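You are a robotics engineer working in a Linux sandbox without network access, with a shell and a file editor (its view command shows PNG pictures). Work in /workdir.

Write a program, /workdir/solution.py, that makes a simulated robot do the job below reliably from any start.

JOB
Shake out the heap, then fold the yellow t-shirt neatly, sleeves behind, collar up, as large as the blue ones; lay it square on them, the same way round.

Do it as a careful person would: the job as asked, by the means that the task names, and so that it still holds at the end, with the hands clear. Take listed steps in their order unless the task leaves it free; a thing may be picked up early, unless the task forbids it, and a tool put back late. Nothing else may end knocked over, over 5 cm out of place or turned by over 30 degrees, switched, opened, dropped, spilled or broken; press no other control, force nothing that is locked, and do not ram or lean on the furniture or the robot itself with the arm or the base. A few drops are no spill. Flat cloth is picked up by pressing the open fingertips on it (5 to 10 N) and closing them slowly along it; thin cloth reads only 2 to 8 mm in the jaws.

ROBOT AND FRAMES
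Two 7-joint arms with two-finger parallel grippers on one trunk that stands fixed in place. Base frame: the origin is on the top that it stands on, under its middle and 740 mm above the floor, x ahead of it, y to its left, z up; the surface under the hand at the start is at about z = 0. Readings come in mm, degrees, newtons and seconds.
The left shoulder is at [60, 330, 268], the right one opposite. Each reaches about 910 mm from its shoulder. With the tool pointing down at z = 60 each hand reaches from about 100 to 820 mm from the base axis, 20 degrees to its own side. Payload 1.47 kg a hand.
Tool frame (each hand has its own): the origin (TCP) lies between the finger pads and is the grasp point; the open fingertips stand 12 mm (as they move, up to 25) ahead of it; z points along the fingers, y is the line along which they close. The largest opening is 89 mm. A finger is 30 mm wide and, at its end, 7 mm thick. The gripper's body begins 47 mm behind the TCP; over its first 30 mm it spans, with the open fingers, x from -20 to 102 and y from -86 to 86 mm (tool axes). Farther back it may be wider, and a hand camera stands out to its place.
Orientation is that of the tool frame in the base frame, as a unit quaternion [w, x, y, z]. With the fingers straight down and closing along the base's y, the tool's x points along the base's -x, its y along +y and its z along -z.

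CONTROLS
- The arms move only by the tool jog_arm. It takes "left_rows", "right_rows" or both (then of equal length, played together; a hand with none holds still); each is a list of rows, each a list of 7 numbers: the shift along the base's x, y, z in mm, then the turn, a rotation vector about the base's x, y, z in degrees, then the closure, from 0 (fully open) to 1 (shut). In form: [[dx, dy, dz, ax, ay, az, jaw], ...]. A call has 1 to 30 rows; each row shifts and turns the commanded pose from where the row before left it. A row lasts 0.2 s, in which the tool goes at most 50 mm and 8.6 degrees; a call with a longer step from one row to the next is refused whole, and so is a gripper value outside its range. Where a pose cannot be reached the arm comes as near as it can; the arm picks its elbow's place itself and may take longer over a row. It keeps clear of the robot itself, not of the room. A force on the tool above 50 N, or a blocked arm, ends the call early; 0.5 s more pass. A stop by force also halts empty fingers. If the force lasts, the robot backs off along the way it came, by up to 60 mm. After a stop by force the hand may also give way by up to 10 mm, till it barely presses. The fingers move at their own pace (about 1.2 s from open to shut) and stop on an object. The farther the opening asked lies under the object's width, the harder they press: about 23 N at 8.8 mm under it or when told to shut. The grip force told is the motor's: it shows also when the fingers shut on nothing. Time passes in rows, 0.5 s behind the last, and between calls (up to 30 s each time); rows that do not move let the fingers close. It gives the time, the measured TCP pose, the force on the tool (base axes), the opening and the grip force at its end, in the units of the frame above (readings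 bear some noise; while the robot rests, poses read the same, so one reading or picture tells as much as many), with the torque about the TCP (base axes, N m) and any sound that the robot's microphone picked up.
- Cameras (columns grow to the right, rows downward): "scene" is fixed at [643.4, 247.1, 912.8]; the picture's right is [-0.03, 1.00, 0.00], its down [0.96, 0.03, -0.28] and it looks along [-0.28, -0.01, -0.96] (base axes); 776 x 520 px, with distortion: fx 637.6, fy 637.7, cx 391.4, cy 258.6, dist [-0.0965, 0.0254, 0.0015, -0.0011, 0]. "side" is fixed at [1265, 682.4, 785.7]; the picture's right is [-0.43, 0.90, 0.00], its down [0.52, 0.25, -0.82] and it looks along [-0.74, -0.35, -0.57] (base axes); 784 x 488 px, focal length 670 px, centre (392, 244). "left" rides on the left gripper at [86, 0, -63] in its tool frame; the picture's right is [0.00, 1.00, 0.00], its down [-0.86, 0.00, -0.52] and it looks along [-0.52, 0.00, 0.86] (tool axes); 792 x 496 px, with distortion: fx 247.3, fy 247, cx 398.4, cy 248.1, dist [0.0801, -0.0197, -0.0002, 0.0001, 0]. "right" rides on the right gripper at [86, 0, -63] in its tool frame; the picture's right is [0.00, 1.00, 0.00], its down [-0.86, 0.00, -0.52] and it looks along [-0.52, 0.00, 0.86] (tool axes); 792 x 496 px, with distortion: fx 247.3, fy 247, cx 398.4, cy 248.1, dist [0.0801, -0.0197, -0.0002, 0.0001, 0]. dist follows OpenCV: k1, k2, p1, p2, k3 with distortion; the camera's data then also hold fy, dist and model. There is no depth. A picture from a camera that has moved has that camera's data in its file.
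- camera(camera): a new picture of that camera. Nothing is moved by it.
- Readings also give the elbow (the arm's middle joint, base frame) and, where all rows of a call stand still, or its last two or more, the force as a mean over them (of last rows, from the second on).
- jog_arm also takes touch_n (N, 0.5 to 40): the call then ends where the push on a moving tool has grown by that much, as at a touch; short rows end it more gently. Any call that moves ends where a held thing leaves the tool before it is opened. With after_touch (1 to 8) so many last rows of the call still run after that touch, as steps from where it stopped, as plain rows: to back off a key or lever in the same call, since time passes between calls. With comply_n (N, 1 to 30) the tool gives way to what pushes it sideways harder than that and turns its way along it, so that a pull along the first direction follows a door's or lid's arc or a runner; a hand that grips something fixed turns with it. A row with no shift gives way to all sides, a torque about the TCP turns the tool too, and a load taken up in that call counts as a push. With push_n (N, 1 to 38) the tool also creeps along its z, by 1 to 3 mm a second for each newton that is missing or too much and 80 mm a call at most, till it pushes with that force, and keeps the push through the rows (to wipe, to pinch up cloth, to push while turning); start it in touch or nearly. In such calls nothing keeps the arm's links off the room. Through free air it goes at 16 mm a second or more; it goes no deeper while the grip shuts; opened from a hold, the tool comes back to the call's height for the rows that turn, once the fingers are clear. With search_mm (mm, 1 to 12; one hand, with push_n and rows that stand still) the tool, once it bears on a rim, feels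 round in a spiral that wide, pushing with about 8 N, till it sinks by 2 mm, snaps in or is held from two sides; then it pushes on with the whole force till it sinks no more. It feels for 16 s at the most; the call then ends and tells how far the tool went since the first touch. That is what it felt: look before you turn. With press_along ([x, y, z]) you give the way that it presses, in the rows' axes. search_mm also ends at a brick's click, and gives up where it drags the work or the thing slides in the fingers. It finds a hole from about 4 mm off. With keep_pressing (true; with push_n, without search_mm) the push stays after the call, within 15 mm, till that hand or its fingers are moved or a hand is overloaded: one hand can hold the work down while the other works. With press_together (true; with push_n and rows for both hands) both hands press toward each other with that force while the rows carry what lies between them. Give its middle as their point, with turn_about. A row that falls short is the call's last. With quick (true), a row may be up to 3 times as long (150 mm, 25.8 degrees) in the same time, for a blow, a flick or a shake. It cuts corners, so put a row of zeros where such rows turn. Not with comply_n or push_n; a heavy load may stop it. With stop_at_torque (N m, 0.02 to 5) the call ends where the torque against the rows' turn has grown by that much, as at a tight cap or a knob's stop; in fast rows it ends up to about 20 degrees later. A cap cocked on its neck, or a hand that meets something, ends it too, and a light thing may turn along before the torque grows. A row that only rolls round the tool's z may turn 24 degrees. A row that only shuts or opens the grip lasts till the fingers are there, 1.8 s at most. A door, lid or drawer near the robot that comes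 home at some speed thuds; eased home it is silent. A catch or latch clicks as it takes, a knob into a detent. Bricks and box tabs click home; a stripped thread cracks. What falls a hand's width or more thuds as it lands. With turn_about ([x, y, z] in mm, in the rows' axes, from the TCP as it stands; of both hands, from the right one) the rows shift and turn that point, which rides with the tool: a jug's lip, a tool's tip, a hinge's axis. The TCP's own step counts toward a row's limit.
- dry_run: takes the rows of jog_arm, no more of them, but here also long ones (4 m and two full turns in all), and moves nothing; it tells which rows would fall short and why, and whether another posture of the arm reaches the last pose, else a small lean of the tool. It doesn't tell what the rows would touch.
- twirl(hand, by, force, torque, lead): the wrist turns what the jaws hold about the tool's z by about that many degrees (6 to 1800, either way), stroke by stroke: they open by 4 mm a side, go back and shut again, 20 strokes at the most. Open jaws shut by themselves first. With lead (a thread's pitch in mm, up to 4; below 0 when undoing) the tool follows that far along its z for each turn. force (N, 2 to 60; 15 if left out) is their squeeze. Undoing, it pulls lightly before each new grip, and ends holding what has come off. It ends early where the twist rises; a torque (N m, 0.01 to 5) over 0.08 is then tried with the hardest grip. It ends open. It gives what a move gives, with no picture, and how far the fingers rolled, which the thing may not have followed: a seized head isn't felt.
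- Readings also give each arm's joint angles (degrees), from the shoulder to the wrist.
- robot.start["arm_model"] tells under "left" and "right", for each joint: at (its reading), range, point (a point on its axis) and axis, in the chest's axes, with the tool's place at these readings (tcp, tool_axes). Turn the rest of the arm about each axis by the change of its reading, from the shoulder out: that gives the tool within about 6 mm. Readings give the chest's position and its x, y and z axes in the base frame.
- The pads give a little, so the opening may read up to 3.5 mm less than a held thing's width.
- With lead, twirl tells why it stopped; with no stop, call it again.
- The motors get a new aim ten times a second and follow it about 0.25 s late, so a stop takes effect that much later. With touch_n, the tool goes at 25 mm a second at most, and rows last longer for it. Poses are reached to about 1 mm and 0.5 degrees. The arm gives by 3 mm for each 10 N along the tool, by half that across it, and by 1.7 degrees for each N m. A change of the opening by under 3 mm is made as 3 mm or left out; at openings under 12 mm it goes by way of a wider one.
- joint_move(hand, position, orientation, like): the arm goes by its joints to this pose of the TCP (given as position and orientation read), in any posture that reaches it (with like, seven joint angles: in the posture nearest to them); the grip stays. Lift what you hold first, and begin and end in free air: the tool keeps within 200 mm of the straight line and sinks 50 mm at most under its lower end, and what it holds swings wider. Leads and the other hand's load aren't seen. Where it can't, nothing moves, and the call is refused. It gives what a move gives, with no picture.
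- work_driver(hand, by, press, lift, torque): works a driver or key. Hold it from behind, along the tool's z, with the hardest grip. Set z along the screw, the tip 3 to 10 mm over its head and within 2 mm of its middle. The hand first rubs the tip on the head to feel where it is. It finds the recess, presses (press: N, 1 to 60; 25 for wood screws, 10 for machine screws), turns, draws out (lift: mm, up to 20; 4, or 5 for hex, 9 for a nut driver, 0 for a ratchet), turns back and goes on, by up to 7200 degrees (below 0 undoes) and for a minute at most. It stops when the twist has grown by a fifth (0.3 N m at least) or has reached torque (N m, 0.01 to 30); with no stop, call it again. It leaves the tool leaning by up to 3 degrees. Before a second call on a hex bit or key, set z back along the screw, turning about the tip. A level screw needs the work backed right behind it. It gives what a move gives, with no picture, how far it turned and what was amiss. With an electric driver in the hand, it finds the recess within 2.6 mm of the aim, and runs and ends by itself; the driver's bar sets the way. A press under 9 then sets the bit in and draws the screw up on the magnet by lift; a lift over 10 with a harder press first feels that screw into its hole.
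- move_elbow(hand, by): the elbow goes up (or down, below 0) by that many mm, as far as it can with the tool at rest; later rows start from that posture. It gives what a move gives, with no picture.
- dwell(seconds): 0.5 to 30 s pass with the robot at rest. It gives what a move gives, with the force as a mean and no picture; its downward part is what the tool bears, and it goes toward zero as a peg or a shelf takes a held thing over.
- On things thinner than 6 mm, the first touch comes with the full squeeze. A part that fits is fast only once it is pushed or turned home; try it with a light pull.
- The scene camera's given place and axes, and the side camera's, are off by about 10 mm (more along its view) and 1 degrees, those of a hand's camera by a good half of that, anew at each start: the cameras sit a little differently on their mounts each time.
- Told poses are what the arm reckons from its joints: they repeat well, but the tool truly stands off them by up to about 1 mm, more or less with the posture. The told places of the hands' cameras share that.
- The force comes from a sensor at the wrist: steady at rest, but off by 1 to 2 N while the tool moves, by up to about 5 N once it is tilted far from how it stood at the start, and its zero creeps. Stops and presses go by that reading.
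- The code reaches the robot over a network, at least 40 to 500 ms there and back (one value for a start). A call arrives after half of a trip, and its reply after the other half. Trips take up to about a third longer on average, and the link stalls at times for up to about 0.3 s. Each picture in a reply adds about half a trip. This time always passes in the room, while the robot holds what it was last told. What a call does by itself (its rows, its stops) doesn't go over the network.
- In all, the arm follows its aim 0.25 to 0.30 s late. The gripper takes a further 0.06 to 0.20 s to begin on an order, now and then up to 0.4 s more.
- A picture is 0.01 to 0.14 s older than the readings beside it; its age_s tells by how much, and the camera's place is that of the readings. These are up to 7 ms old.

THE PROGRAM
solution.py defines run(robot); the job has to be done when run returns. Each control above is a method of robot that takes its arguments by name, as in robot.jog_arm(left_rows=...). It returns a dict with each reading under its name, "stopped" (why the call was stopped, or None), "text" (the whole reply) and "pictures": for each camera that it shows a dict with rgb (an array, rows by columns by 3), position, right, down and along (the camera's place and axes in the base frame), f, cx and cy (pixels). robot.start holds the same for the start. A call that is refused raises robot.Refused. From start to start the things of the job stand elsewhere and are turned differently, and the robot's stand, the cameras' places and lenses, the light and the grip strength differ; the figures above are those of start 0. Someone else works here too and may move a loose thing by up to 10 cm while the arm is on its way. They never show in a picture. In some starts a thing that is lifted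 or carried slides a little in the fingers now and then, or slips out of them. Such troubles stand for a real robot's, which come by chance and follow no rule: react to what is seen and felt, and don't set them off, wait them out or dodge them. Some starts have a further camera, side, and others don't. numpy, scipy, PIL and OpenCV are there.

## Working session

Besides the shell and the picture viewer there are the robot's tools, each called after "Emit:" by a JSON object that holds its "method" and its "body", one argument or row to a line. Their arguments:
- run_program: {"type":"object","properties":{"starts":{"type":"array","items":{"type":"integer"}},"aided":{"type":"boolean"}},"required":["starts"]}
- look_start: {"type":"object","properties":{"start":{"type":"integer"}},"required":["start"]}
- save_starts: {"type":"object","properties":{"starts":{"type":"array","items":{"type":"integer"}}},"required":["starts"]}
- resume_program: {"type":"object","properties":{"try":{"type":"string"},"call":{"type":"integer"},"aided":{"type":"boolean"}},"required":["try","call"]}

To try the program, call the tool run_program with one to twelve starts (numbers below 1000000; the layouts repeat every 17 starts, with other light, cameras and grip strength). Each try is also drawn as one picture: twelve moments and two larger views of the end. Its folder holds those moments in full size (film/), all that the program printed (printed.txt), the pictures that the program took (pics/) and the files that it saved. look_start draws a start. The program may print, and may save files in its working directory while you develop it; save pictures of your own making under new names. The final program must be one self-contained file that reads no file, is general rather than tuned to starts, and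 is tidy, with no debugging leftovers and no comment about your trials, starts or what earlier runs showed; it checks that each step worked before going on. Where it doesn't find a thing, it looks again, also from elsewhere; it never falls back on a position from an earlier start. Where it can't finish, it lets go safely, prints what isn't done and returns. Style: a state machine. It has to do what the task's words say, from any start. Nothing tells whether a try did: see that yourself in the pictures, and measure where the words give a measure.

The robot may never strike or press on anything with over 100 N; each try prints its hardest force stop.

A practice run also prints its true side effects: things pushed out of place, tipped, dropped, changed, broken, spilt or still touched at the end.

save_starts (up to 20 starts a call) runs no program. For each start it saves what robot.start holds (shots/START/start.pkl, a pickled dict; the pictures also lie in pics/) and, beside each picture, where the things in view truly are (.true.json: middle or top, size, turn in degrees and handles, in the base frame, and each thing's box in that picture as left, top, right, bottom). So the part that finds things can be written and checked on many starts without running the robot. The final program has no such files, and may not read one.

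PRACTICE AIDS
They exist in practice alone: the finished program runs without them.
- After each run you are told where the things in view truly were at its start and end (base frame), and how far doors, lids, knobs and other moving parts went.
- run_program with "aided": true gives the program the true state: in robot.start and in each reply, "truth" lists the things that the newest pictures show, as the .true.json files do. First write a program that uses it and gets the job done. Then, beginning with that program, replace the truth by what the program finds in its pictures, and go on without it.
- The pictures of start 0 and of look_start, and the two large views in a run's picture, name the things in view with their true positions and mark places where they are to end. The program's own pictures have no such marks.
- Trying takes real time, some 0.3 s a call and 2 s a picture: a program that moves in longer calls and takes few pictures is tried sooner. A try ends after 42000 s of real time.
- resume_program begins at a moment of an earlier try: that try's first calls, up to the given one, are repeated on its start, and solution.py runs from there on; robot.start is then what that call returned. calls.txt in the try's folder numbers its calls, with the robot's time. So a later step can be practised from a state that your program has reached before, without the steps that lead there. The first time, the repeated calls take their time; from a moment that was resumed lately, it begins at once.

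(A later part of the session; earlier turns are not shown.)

View /workdir/runs/022_start3/film.png

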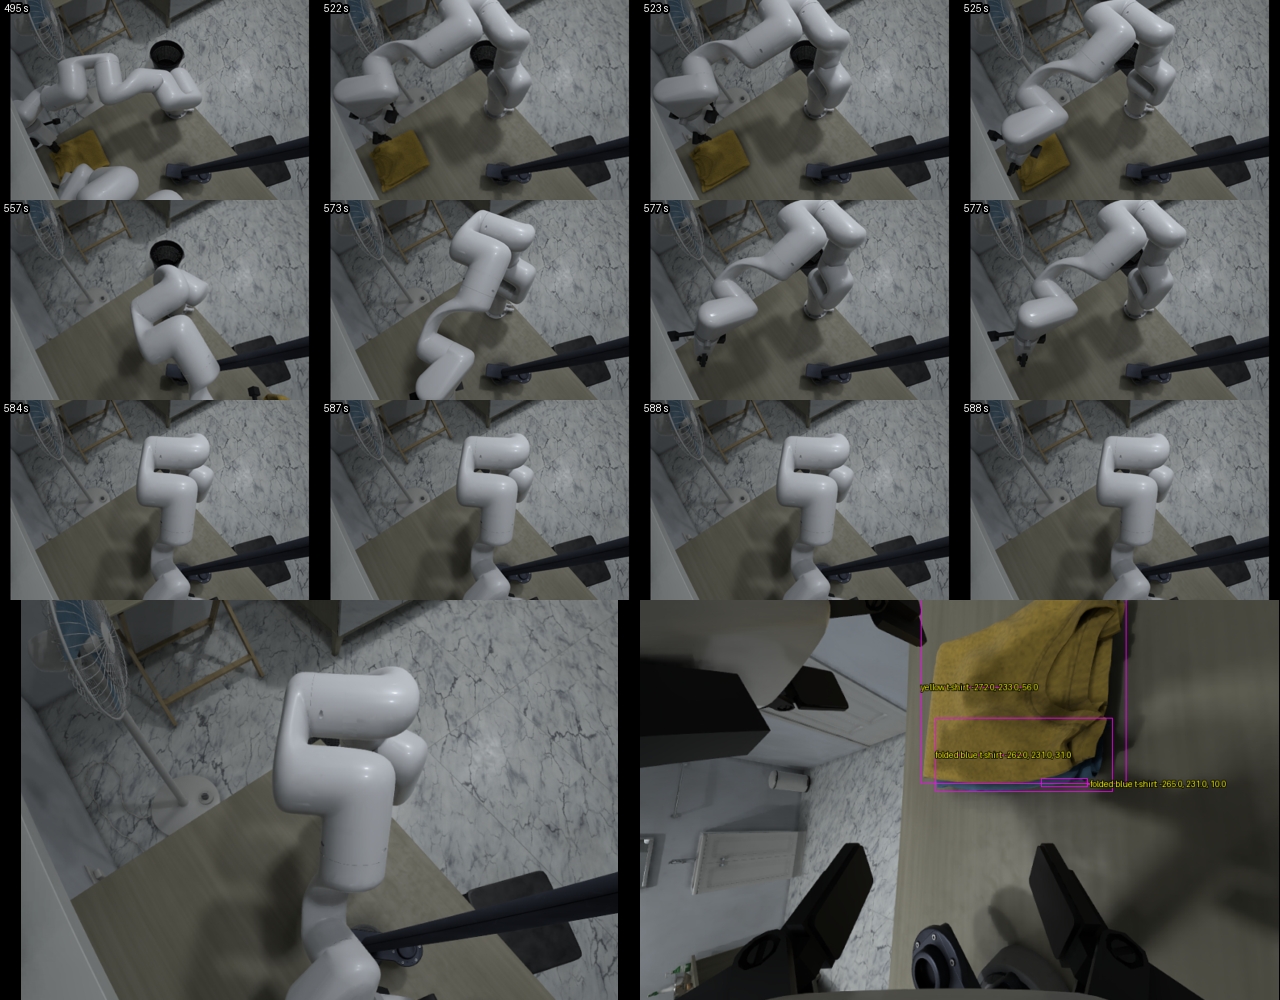

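```bash
cd /workdir; export OPENBLAS_NUM_THREADS=1; ls runs/022_start3/pics/*.png | tail -32 | tr '\n' ' '; python dev/z.py 2 900 022_start3/pics/357_left.png 022_start3/pics/358_right.png 022_start3/pics/360_side.png 022_start3/pics/353_left.png; cat src/b_arm.py
```

```text
runs/022_start3/pics/304_left.png runs/022_start3/pics/305_right.png runs/022_start3/pics/306_scene.png runs/022_start3/pics/308_right.png runs/022_start3/pics/309_left.png runs/022_start3/pics/310_scene.png runs/022_start3/pics/325_left.png runs/022_start3/pics/326_right.png runs/022_start3/pics/329_left.png runs/022_start3/pics/333_side.png runs/022_start3/pics/337_side.png runs/022_start3/pics/341_left.png runs/022_start3/pics/342_right.png runs/022_start3/pics/343_scene.png runs/022_start3/pics/345_right.png runs/022_start3/pics/346_left.png runs/022_start3/pics/347_scene.png runs/022_start3/pics/348_scene.png runs/022_start3/pics/349_left.png runs/022_start3/pics/350_right.png runs/022_start3/pics/353_left.png runs/022_start3/pics/354_right.png runs/022_start3/pics/355_scene.png runs/022_start3/pics/357_left.png runs/022_start3/pics/358_right.png runs/022_start3/pics/359_scene.png runs/022_start3/pics/360_side.png runs/022_start3/pics/361_scene.png 

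# ---------------------------------------------------------------- the arms and the room

# Spheres round the right arm standing upright: link, place from the shoulder, radius. The left is its mirror image.
LINK_SPHERES = np.array([
    (0, 0, 0, -225, 54), (0, 0, 0, -150, 46), (0, 0, 0, -70, 46), (0, 0, 15, 0, 50),
    (1, 0, 75, 0, 52), (1, 0, 80, 65, 50), (1, 0, 65, 135, 52), (1, 0, 0, 155, 48),
    (2, 10, 0, 225, 48), (2, 52, 15, 293, 48), (2, 52, -30, 293, 48),
    (3, 52, -80, 293, 48), (3, 15, -80, 345, 48), (3, -25, -60, 390, 48), (3, -25, 0, 400, 47),
    (4, -25, 0, 470, 44), (4, -25, -50, 555, 40), (4, -25, -55, 635, 42),
    (5, -25, 0, 635, 45), (5, -101, 0, 625, 48), (5, -101, 0, 700, 46)], float)
# A hand's place is that of its shut fingertips, this far ahead of the TCP.
TIP = 25.0
# Spheres round the gripper and its camera, in tool axes from the fingertips.
TOOL_SPHERES = np.array([(0, 0, -155, 52), (0, 0, -110, 48), (0, 52, -73, 30), (0, -52, -73, 30),
                         (86, 0, -88, 24), (-45, 0, -115, 25), (0, 0, -35, 22)], float)
RADII = np.r_[LINK_SPHERES[:, 4], TOOL_SPHERES[:, 3]]
SHOULDER, WRIST, GRIPPER = 8, 17, len(LINK_SPHERES)   # where these parts end or begin among the spheres
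FLOOR_GRACE = np.r_[[999] * SHOULDER, [12] * (GRIPPER - SHOULDER), 12, 12, 32, 32, 12, 12, 999]
POLE = [((0, 0, 0), (0, 0, 60), 50), ((45, 0, 100), (-100, 0, 100), 32),
        ((-5, 0, 120), (-160, 0, 780), 24), ((-110, -25, 825), (-110, 25, 825), 75)]
STRAIGHT_ELBOW = 26.0
ROOMY = 40.0        # a gap that leaves room to spare
TUCKED = np.array([0, -42, 0, 156, 0, 66, 0])     # joint angles with the arm drawn in
TABLE_LENGTH, TABLE_DEPTH = 1430.0, 810.0
SHELF_DEPTH, SHELF_HEIGHT, SHELF_MARGIN = 300.0, 678.0, 30.0


class Arm:
    """Kinematics of one arm, for many postures at once (radians)."""

    def __init__(self, model, chest, mirrored):
        self.at = np.radians(model["at"])
        self.limits = np.radians(model["range"])
        self.points = np.array(model["point"]) + chest
        self.axes = unit(model["axis"])
        self.base = at_height(self.points[0], 0)
        self.tool = Rotation.from_matrix(np.array(model["tool_axes"]).T).as_matrix()
        self.tip = np.array(model["tcp"]) + chest + TIP * self.tool[:, 2]
        self.cross = np.array([np.cross(np.eye(3), a) for a in self.axes])
        self.cross2 = self.cross @ self.cross
        turns, shifts = self.chain(np.zeros((1, 7)))
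        link = LINK_SPHERES[:, 0].astype(int)
        upright = self.points[0] + LINK_SPHERES[:, 1:4] * [1, -1 if mirrored else 1, 1]
        self.link = np.r_[link, np.full(len(TOOL_SPHERES), 6)]
        self.centres = np.r_[np.einsum("sab,sa->sb", turns[0, link], upright - shifts[0, link]),
                             self.tip + TOOL_SPHERES[:, :3] @ self.tool.T]

    def chain(self, q):
        d = (q - self.at)[..., None, None]
        turns = np.eye(3) + np.sin(d) * self.cross + (1 - np.cos(d)) * self.cross2
        shifts = self.points[..., None] - turns @ self.points[..., None]
        for j in range(1, 7):
            shifts[:, j] = shifts[:, j - 1] + turns[:, j - 1] @ shifts[:, j]
            turns[:, j] = turns[:, j - 1] @ turns[:, j]
        return turns, shifts[..., 0]

    def pose(self, q):
        turns, shifts = self.chain(q)
        return turns[:, 6] @ self.tip + shifts[:, 6], turns[:, 6] @ self.tool

    def spheres(self, q):
        turns, shifts = self.chain(q)
        return np.einsum("nsab,sb->nsa", turns[:, self.link], self.centres) + shifts[:, self.link]

    def plainness(self, q):
        """Above 0 where a joint move can be trusted to end in the posture: the wrist is well ahead of the first axis."""
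        wrist = self.spheres(q)[:, WRIST + 1] - self.base
        return np.minimum(200 * (q[:, 1] + 1), (wrist * heading(np.degrees(q[:, 0] * self.axes[0, 2]))).sum(1) - 110)

    def plain(self, q):
        return self.plainness(q) > 0

    def follow(self, q, position, frame, steps):
        """Go toward tool poses with the least joint motion, as the arm's controller does. Also gives the miss."""
        for _ in range(steps):
            turns, shifts = self.chain(q)
            tip = turns[:, 6] @ self.tip + shifts[:, 6]
            axes = (turns @ self.axes[..., None])[..., 0]
            levers = tip[:, None] - (turns @ self.points[..., None])[..., 0] - shifts
            jacobian = np.concatenate([np.cross(axes, levers), 200 * axes], 2)
            m = frame @ np.swapaxes(turns[:, 6] @ self.tool, 1, 2)
            twist = np.stack([m[:, 2, 1] - m[:, 1, 2], m[:, 0, 2] - m[:, 2, 0], m[:, 1, 0] - m[:, 0, 1]], 1) / 2
            angle = np.arctan2(norm(twist), (np.einsum("nii->n", m) - 1) / 2)
            error = np.c_[position - tip, 200 * unit(twist) * angle[:, None]]
            gram = np.swapaxes(jacobian, 1, 2) @ jacobian + 30 * np.eye(6)
            dq = (jacobian @ np.linalg.solve(gram, error[..., None]))[..., 0]
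            dq *= np.minimum(1, 0.5 / np.maximum(np.abs(dq).max(1), 1e-9))[:, None]
            q = np.clip(q + dq, self.limits[:, 0], self.limits[:, 1])
        return q, norm(error)

    def postures(self, position, frame, swivel):
        """An elbow-up posture for each tool pose, with the elbow swung out by about so much. Also gives the miss."""
        wrist = position - 272 * frame[:, :, 2] - self.points[0]
        around = np.arctan2(wrist[:, 1], wrist[:, 0])
        reach = np.clip(norm(wrist) - 50, 120, 620)
        hand = self.axes[0, 2]
        q = np.zeros((len(position), 7))
        q[:, 2] = swivel
        q[:, 0] = hand * around - 0.7 * q[:, 2]
        q[:, 3] = 0.4 + np.arccos((reach ** 2 - 298 ** 2 - 351 ** 2) / (2 * 298 * 351))
        q[:, 1] = np.arctan2(norm(wrist[:, :2]), wrist[:, 2]) - 0.5 * q[:, 3]
        q[:, 5] = np.pi - q[:, 1] - q[:, 3]
        twist = turn_between(self.pose(q)[1], frame)
        q[:, 6] = -hand * twist[:, 2]
        return self.follow(np.clip(q, self.limits[:, 0], self.limits[:, 1]), position, frame, 14)


class Room:
    """The table, with a wall and shelves along one side, a wall at one end and a fan off the other."""

    def __init__(self, angle, end, wall):
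        self.axes = np.array([heading(angle), heading(angle + 90), UP])   # to the free end, to the wall, up
        self.end, self.wall = end, wall
        self.pile = None

    def on_table(self, points):
        """How far inside the table's outline the points lie."""
        u, v = points @ self.axes[0] - self.end, points @ self.axes[1] - self.wall
        return np.minimum(np.minimum(-u, u + TABLE_LENGTH), np.minimum(-v, v + TABLE_DEPTH))

    def from_walls(self, points):
        return np.minimum(self.wall - points @ self.axes[1], points @ self.axes[0] - self.end + TABLE_LENGTH)

    def ground(self, points):
        """The height at which cloth would lie at these points: it drapes down from the pile."""
        if self.pile is None:
            return 0 * points[..., 0]
        return self.pile.height * np.clip(0.85 - self.pile.outside(points) / 50, 0, 1)

    def gaps(self, centres):
        """The gap between each sphere of an arm and the nearest fixed thing."""
        u, v, z = np.moveaxis(centres @ self.axes.T - [self.end, self.wall, 0], -1, 0)
        beside, below = np.maximum(-SHELF_DEPTH - v, 0), np.maximum(SHELF_HEIGHT - z, 0)
        shelf = np.sqrt(beside ** 2 + below ** 2 + np.maximum(u - 10, 0) ** 2)
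        along = np.maximum(np.minimum(np.abs(u + 215), np.abs(u + TABLE_LENGTH - 215)) - 25, 0)
        bracket = np.sqrt(along ** 2 + np.maximum(-255 - v, 0) ** 2 + np.maximum(SHELF_HEIGHT - 25 - z, 0) ** 2)
        fan = np.sqrt((u - 470) ** 2 + (v + 420) ** 2 + (z - 250) ** 2) - 260
        gap = np.minimum.reduce([shelf - SHELF_MARGIN, bracket - SHELF_MARGIN / 2, fan, -v, u + TABLE_LENGTH])
        for a, b, radius in POLE:
            gap = np.minimum(gap, segment_distance(centres, a, b) - radius)
        floor = np.hypot(z - self.ground(centres), np.minimum(self.on_table(centres), 0))
        return np.minimum(gap, floor + FLOOR_GRACE) - RADII


def sphere_gaps(a, a_radii, b, b_radii):
    """For each sphere of a, the gap to the nearest of b."""
    squares = (a * a).sum(-1)[..., None] + (b * b).sum(-1)[..., None, :] - 2 * a @ np.swapaxes(b, -1, -2)
    return (np.sqrt(np.maximum(squares, 0)) - b_radii).min(-1) - a_radii


def winding(centres):
    """How far an arm with these spheres is wound round the pole."""
    x, y, z = np.moveaxis(centres, -1, 0)
    return np.unwrap(np.arctan2(y, x + 0.235 * np.maximum(z - 100, 0)))[..., -1]


def sag(frame, opening):
    """How far the lowest corner of the fingertips of a leaning hand lies under their middle."""
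    return np.abs(frame[..., 2, :2]) @ [15, opening / 2 + 4]


def easy_lean(away):
    """How far the tool had best lean outward at points this far from its arm's foot: more where high or far."""
    radius, z = norm(away[..., :2]), away[..., 2]
    return np.maximum(np.clip((z - 200) * 0.22, 0, 75) * np.clip((radius - 220) / 250, 0, 1),
                      np.clip((np.hypot(radius, 0.5 * z) - 660) * 0.27, 0, 70))


class Planner:
    """Finds postures and paths that keep the arms off the room, the pole and each other."""

    def __init__(self, arms, room):
        self.arms, self.room = arms, room
        self.rng = np.random.default_rng(0)
        self.known = collections.defaultdict(list)      # the settings of courses found so far, by their length
        # What stays of an arm wherever it is moved aside: its column and the room round its shoulder.
        rank = np.arange(len(RADII))
        column = np.where(rank[:, None] < 4, UP * (45 + 70 * rank[:, None]),
                          55 * heading(60.0 * rank) + UP * (270 + 60 * ((rank[:, None] - 4) // 6)))
        self.columns = {hand: arm.base + column for hand, arm in arms.items()}
        # What hanging cloth has to pass: x, y and radius of the feet, the pole and the bar on it.
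        self.posts = np.array([(*arm.base[:2], 52) for arm in arms.values()] + [(0, 0, 46), (-70, 0, 36)])

    def gaps(self, centres, others=None):
        """The gaps from an arm's spheres to the room, to its own shoulder and to the other arm's spheres."""
        own = sphere_gaps(centres[..., WRIST:, :], RADII[WRIST:], centres[..., :SHOULDER + 1, :], RADII[:SHOULDER + 1])
        between = [] if others is None else [sphere_gaps(centres, RADII, others, RADII)]
        return np.concatenate([self.room.gaps(centres)[..., 4:], own + 5, *between], -1)

    def clearance(self, hand, q, others=None):
        return self.gaps(self.arms[hand].spheres(q), others).min(-1)

    def faults(self, hand, q, miss, gaps):
        """What is amiss in each posture: 0 where there is room to spare, over 3 where it will not do."""
        limits = self.arms[hand].limits
        spare = np.degrees(np.minimum(q - limits[:, 0], limits[:, 1] - q))
        spare[..., 3] = np.minimum(spare[..., 3], (np.degrees(q[..., 3]) - STRAIGHT_ELBOW) / 2)
        return np.maximum(np.concatenate([(ROOMY - gaps) / 9, (10 - spare) / 2.5, miss[..., None] / 3 - 1], -1), 0)

    def strain(self, hand, q, miss, others=None):
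        """Under 1 for a posture with room to spare, over 10 for one that will not do."""
        return self.faults(hand, q, miss, self.gaps(self.arms[hand].spheres(q), others)).max(-1) ** 2

    def tucked(self, hand):
        """A posture with the arm drawn in and turned to where it has room."""
        q = np.radians(TUCKED + self.rng.normal(size=(12, 7)) * [50, 5, 5, 4, 5, 10, 30])
        return q[(self.clearance(hand, q, self.columns[other(hand)]) + 99 * self.arms[hand].plain(q)).argmax()]

    def route(self, hand, start, goal, others, floor):
        """Postures that lead from start to goal by straight joint moves, the hand staying above floor.
        Among the postures tried on the way are some with the arm tucked in, to turn past the pole."""
        arm = self.arms[hand]
        ends = np.array([start, goal])
        at_ends = self.clearance(hand, ends, others)
        floor = min(floor, arm.pose(ends)[0][:, 2].min() - 15)

        def roomy(q):
            """Only near a tight start or goal may the arm be as tight as there."""
            least = (at_ends - 3 + 25 * np.abs(q[:, None] - ends).max(2)).min(1)
            return self.clearance(hand, q, others) > np.minimum(least, 22)

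        def free(a, b):
            q = (a[:, None] + np.linspace(0, 1, 22)[:, None] * (b - a)[:, None]).reshape(-1, 7)
            ok = roomy(q) & (arm.pose(q)[0][:, 2] > floor)
            return ok.reshape(len(a), -1).all(1)

        if free(ends[:1], ends[1:])[0]:
            return [goal]
        trees = [[[start]], [[goal]]]
        for attempt in range(14):
            mix = self.rng.uniform(-0.1, 1.1, size=(150, 7))
            via = start + mix * (goal - start) + self.rng.normal(size=(150, 7)) * (0.2 + 0.06 * attempt)
            if attempt:
                via[:60, 1:6] = np.radians(TUCKED[1:6] + self.rng.normal(size=(60, 5)) * [12, 12, 9, 15, 20])
                via[:30, 0] = ends[np.arange(30) % 2, 0] + 0.15 * self.rng.normal(size=30)
            via = np.clip(via, arm.limits[:, 0] + 0.1, arm.limits[:, 1] - 0.1)
            via = via[roomy(via) & arm.plain(via)]
            if not len(via):
                continue
            links = []
            for tree in trees:
                tips = np.array([branch[-1] for branch in tree])
                nearest = np.abs(via[:, None] - tips).max(2).argmin(1)
                links.append((nearest, free(tips[nearest], via)))
            both = np.flatnonzero(links[0][1] & links[1][1])
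            if len(both):
                paths = [trees[0][links[0][0][i]] + [via[i]] + trees[1][links[1][0][i]][::-1] for i in both]
                path = min(paths, key=lambda path: np.abs(np.diff(path, axis=0)).max(1).sum())
                short = [start]
                while len(path) > 1:
                    reached = free(np.tile(path[0], (len(path) - 1, 1)), np.array(path[1:]))
                    path = path[1 + max(np.flatnonzero(reached), default=0):]
                    short.append(path[0])
                return short[1:]
            for tree, (nearest, ok) in zip(trees, links):
                tree += [tree[nearest[i]] + [via[i]] for i in np.flatnonzero(ok)[:25]]
        return None


class Key:
    """A key point of a hand's path. The tool points down at a yaw and leans along a level vector, in degrees.
    The planner may add as much turn about the tool's x (roll), y (pitch) and z (swing) as given, and may shift
    the hands together along x, y and z and turn them about their middle by as much as they may roam.
    A key that leaves no turn open gets what the key before it gets."""

    def __init__(self, position, yaw, loose=(0, 0, 0), lean=0 * UP, roam=(0, 0, 0, 0)):
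        self.position, self.yaw = np.array(position, float), float(yaw)
        self.loose, self.lean, self.roam = loose, lean, roam

    def frame(self):
        return tool_down(self.yaw, norm(self.lean), bearing(self.lean))


def between_keys(places, frames, stages):
    """Poses part of the way from key to key: stage 2.5 is midway between keys 2 and 3."""
    key = np.minimum(np.asarray(stages).astype(int), places.shape[-2] - 2)
    share = (stages - key)[..., None]
    turn = turn_between(frames[..., key, :, :], frames[..., key + 1, :, :])
    return ((1 - share) * places[..., key, :] + share * places[..., key + 1, :], spin(share * turn) @ frames[..., key, :, :])


class Course:
    """The way of one hand or both along their keys. What the keys leave open is settled by numbers from -1 to 1:
    for each hand the swivel of its elbow at the start and its turns at each key, then the roaming at each key."""

    def __init__(self, planner, keys):
        self.planner, self.hands = planner, list(keys)
        self.places, self.yaws, self.loose, self.wanted = (
            {hand: np.array([part(key) for key in keys[hand]], float) for hand in keys}
            for part in (lambda key: key.position, lambda key: key.yaw, lambda key: key.loose, Key.frame))
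        self.roam = np.array([key.roam for key in keys[self.hands[0]]], float)
        self.count = count = len(self.roam)
        self.leads = np.maximum.accumulate(np.arange(count) * self.loose[self.hands[0]].any(1))
        self.play = np.concatenate([np.r_[1, self.loose[hand].ravel()] for hand in keys] + [self.roam.ravel()])
        self.owners = np.r_[np.tile(np.r_[0, np.repeat(range(count), 3)], len(keys)), np.repeat(range(count), 4)]
        index = np.arange(len(self.play))
        self.numbers = {hand: np.r_[index[k * (1 + 3 * count):][:1 + 3 * count], index[-4 * count:]] for k, hand in enumerate(keys)}
        legs = np.max([np.maximum(norm(np.diff(self.places[hand], axis=0)) / 70, np.abs(np.diff(self.yaws[hand])) / 20)
                       for hand in keys], 0)
        self.stages = np.r_[0, np.concatenate([key + np.linspace(0, 1, int(leg) + 2)[1:] for key, leg in enumerate(legs)])]
        self.begun = None       # the arms' postures at the first of the stages, once they are on their way
        self.grips = self.settled = self.postures = self.strain = self.cost = None

    def key_poses(self, hand, numbers):
        turns = (numbers[:, 1:1 + 3 * self.count].reshape(-1, self.count, 3) * self.loose[hand])[:, self.leads]
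        roams = (numbers[:, -4 * self.count:].reshape(-1, self.count, 4) * self.roam)[:, self.leads]
        axes = np.radians(turns[..., None, :]) * tool_down(self.yaws[hand])
        both = spin(np.radians(roams[..., 3:]) * UP)
        frames = both @ spin(axes[..., 2]) @ spin(axes[..., 0] + axes[..., 1]) @ self.wanted[hand]
        middle = np.mean(list(self.places.values()), 0)
        places = middle + roams[..., :3] + (both @ (self.places[hand] - middle)[..., None])[..., 0]
        return places + sag(frames, 0.0)[..., None] * UP, frames

    def poses(self, stage):
        """Each hand's place and frame at a key, or part of the way on to the next."""
        keys = {hand: self.key_poses(hand, self.settled[None, self.numbers[hand]]) for hand in self.hands}
        return {hand: between_keys(places[0], frames[0], np.float64(stage)) for hand, (places, frames) in keys.items()}

    def track(self, hand, numbers):
        """One arm's postures, spheres and faults at all stages, and what else is not to its liking."""
        planner, arm = self.planner, self.planner.arms[hand]
        places, frames = self.key_poses(hand, numbers)
        if self.begun:
            q, miss = np.tile(self.begun[hand], (len(numbers), 1)), np.zeros(len(numbers))
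            places[:, int(self.stages[0])], frames[:, int(self.stages[0])] = arm.pose(q)
        else:
            q, miss = arm.postures(places[:, 0], frames[:, 0], 1.3 * numbers[:, 0])
            miss = np.maximum(miss, 13 - 0.4 * arm.plainness(q))
        places, frames = between_keys(places, frames, self.stages)
        steps = [(q, miss)]
        for stage in range(1, len(self.stages)):
            steps.append(arm.follow(steps[-1][0], places[:, stage], frames[:, stage], 3))
        q, miss = (np.stack(part, 1) for part in zip(*steps))
        centres = arm.spheres(q.reshape(-1, 7)).reshape(*miss.shape, -1, 3)
        miss[:, 1:] += 40 * np.maximum.accumulate(np.abs(np.diff(winding(centres))) > np.pi, 1)
        gaps = planner.gaps(centres, planner.columns[other(hand)] if len(self.hands) == 1 else None)
        angles = np.degrees(q)
        # The controller is hard to foretell with the elbow shut or swung far out, or with the wrist straight.
        unsure = np.maximum(np.c_[angles[..., 3] - 145, np.abs(angles[..., 2]) - 75, 25 - np.abs(angles[..., 5])], 0) / 20
        dislikes = np.c_[unsure, 0.8 * np.diff(q, axis=1).reshape(len(q), -1), 0.5 * numbers]
        return q, centres, planner.faults(hand, q, miss, gaps).reshape(len(q), -1), dislikes

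    def judge(self, settings):
        """For many settings of the numbers: the residuals of each arm and of the pair, the strain and the postures."""
        faults, dislikes, postures, centres = {}, {}, {}, {}
        for hand in self.hands:
            numbers, back = np.unique(settings[:, self.numbers[hand]], axis=0, return_inverse=True)
            postures[hand], centres[hand], faults[hand], dislikes[hand] = (part[back.ravel()] for part in self.track(hand, numbers))
        if len(self.hands) == 2:
            left, right = centres["left"], centres["right"]
            cloth = left[..., -1:, :2] + np.linspace(0, 1, 6)[:, None] * (right - left)[..., -1:, :2]
            gaps = np.concatenate([sphere_gaps(left, RADII, right, RADII),
                                   sphere_gaps(cloth, -20, self.planner.posts[:, :2], self.planner.posts[:, 2])], -1)
            faults["pair"] = np.maximum(ROOMY - gaps, 0).reshape(len(gaps), -1) / 9
        residuals = {part: np.c_[0.6 * amiss ** 1.5, dislikes.get(part, amiss[:, :0])] for part, amiss in faults.items()}
        return residuals, np.max([amiss.max(1) for amiss in faults.values()], 0) ** 2, postures

    def choose(self, settings):
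        """Keep the best of these settings."""
        residuals, strains, postures = self.judge(settings)
        costs = sum((part ** 2).sum(1) for part in residuals.values())
        best = costs.argmin()
        self.settled, self.strain, self.cost = settings[best], strains[best], costs[best]
        self.postures = {hand: postures[hand][best] for hand in self.hands}

    def draft(self, count=64):
        """Settle the numbers roughly: draw some round an easy lean, and pair the best of each hand.
        Those of earlier courses are tried too."""
        rng, settings = self.planner.rng, np.zeros((count, len(self.play)))
        for hand in self.hands:
            away, loose = self.places[hand] - self.planner.arms[hand].base, np.maximum(self.loose[hand], 1)
            easy = np.einsum("kab,ka->kb", tool_down(self.yaws[hand]), easy_lean(away)[:, None] * heading(bearing(away) - 90))
            drift = (0.85 * rng.normal(size=(count, 1, 3)) + 0.35 * rng.normal(size=(count, self.count, 3))) * np.linspace(0, 1.5, count)[:, None, None]
            turns = np.clip(easy / loose, -1, 1) + 0.5 * drift * np.minimum(loose, 50) / loose
            settings[:, self.numbers[hand][:1 + turns[0].size]] = np.c_[0.45 * rng.normal(size=count), turns.reshape(count, -1)]
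        settings = np.clip(settings, -1, 1) * (self.play > 0)
        residuals, pairs = self.judge(settings)[0], np.zeros((7 ** len(self.hands), len(self.play)))
        for hand, ranks in zip(self.hands, np.indices([7] * len(self.hands))):
            best = np.argsort((residuals[hand] ** 2).sum(1))[ranks.ravel()]
            pairs[:, self.numbers[hand]] = settings[best][:, self.numbers[hand]]
        self.choose(np.array([*pairs, *self.planner.known[len(self.play)][-12:]]) * (self.play > 0))
        return self

    def polish(self, rounds=14):
        """Improve the numbers by damped least squares."""
        nudges = 0.02 * np.eye(len(self.play))[self.play > 0]
        for done in range(rounds):
            cost, now = self.cost, self.settled
            residuals = np.concatenate(list(self.judge(np.r_[[now], now + nudges])[0].values()), 1)
            slopes = residuals[1:] - residuals[0]
            pull = -slopes @ residuals[0]
            free = np.sign(pull) * now[self.play > 0] < 1
            gram = slopes[free] @ slopes[free].T
            steps = [np.linalg.solve(gram + damping * np.eye(len(gram)), pull[free]) @ nudges[free]
                     for damping in 2e-5 * max(cost, 10) * 4.0 ** np.arange(-1, 6)]
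            self.choose(np.clip(now + np.r_[[0 * now], steps], -1, 1))
            if self.cost > cost - max(0.04 * cost, 0.4) or (self.strain > 14 and self.cost * (self.cost / cost) ** (rounds - done) > 600):
                break
        return self

    def prove(self):
        """Tells whether the course also holds between its stages."""
        self.stages = np.interp(np.arange(2 * len(self.stages) - 1) / 2, np.arange(len(self.stages)), self.stages)
        planned, cost = self.strain, self.cost
        self.choose(self.settled[None])
        if self.strain > max(planned + 1.5, 5):
            self.polish(4)
        self.cost = cost + 2 * (self.strain - planned)
        return self.strain < 10

    def go_on(self, key, postures):
        """Reckon the rest of the way anew from the arms' true postures at a key. Tells whether it can be done."""
        self.begun, self.stages, self.play = postures, self.stages[self.stages >= key], self.play * (self.owners > key)
        planned = self.strain
        self.choose(self.settled[None])
        if self.strain > max(planned + 1.5, 5):
            self.polish(5)
        return self.strain < 14
```

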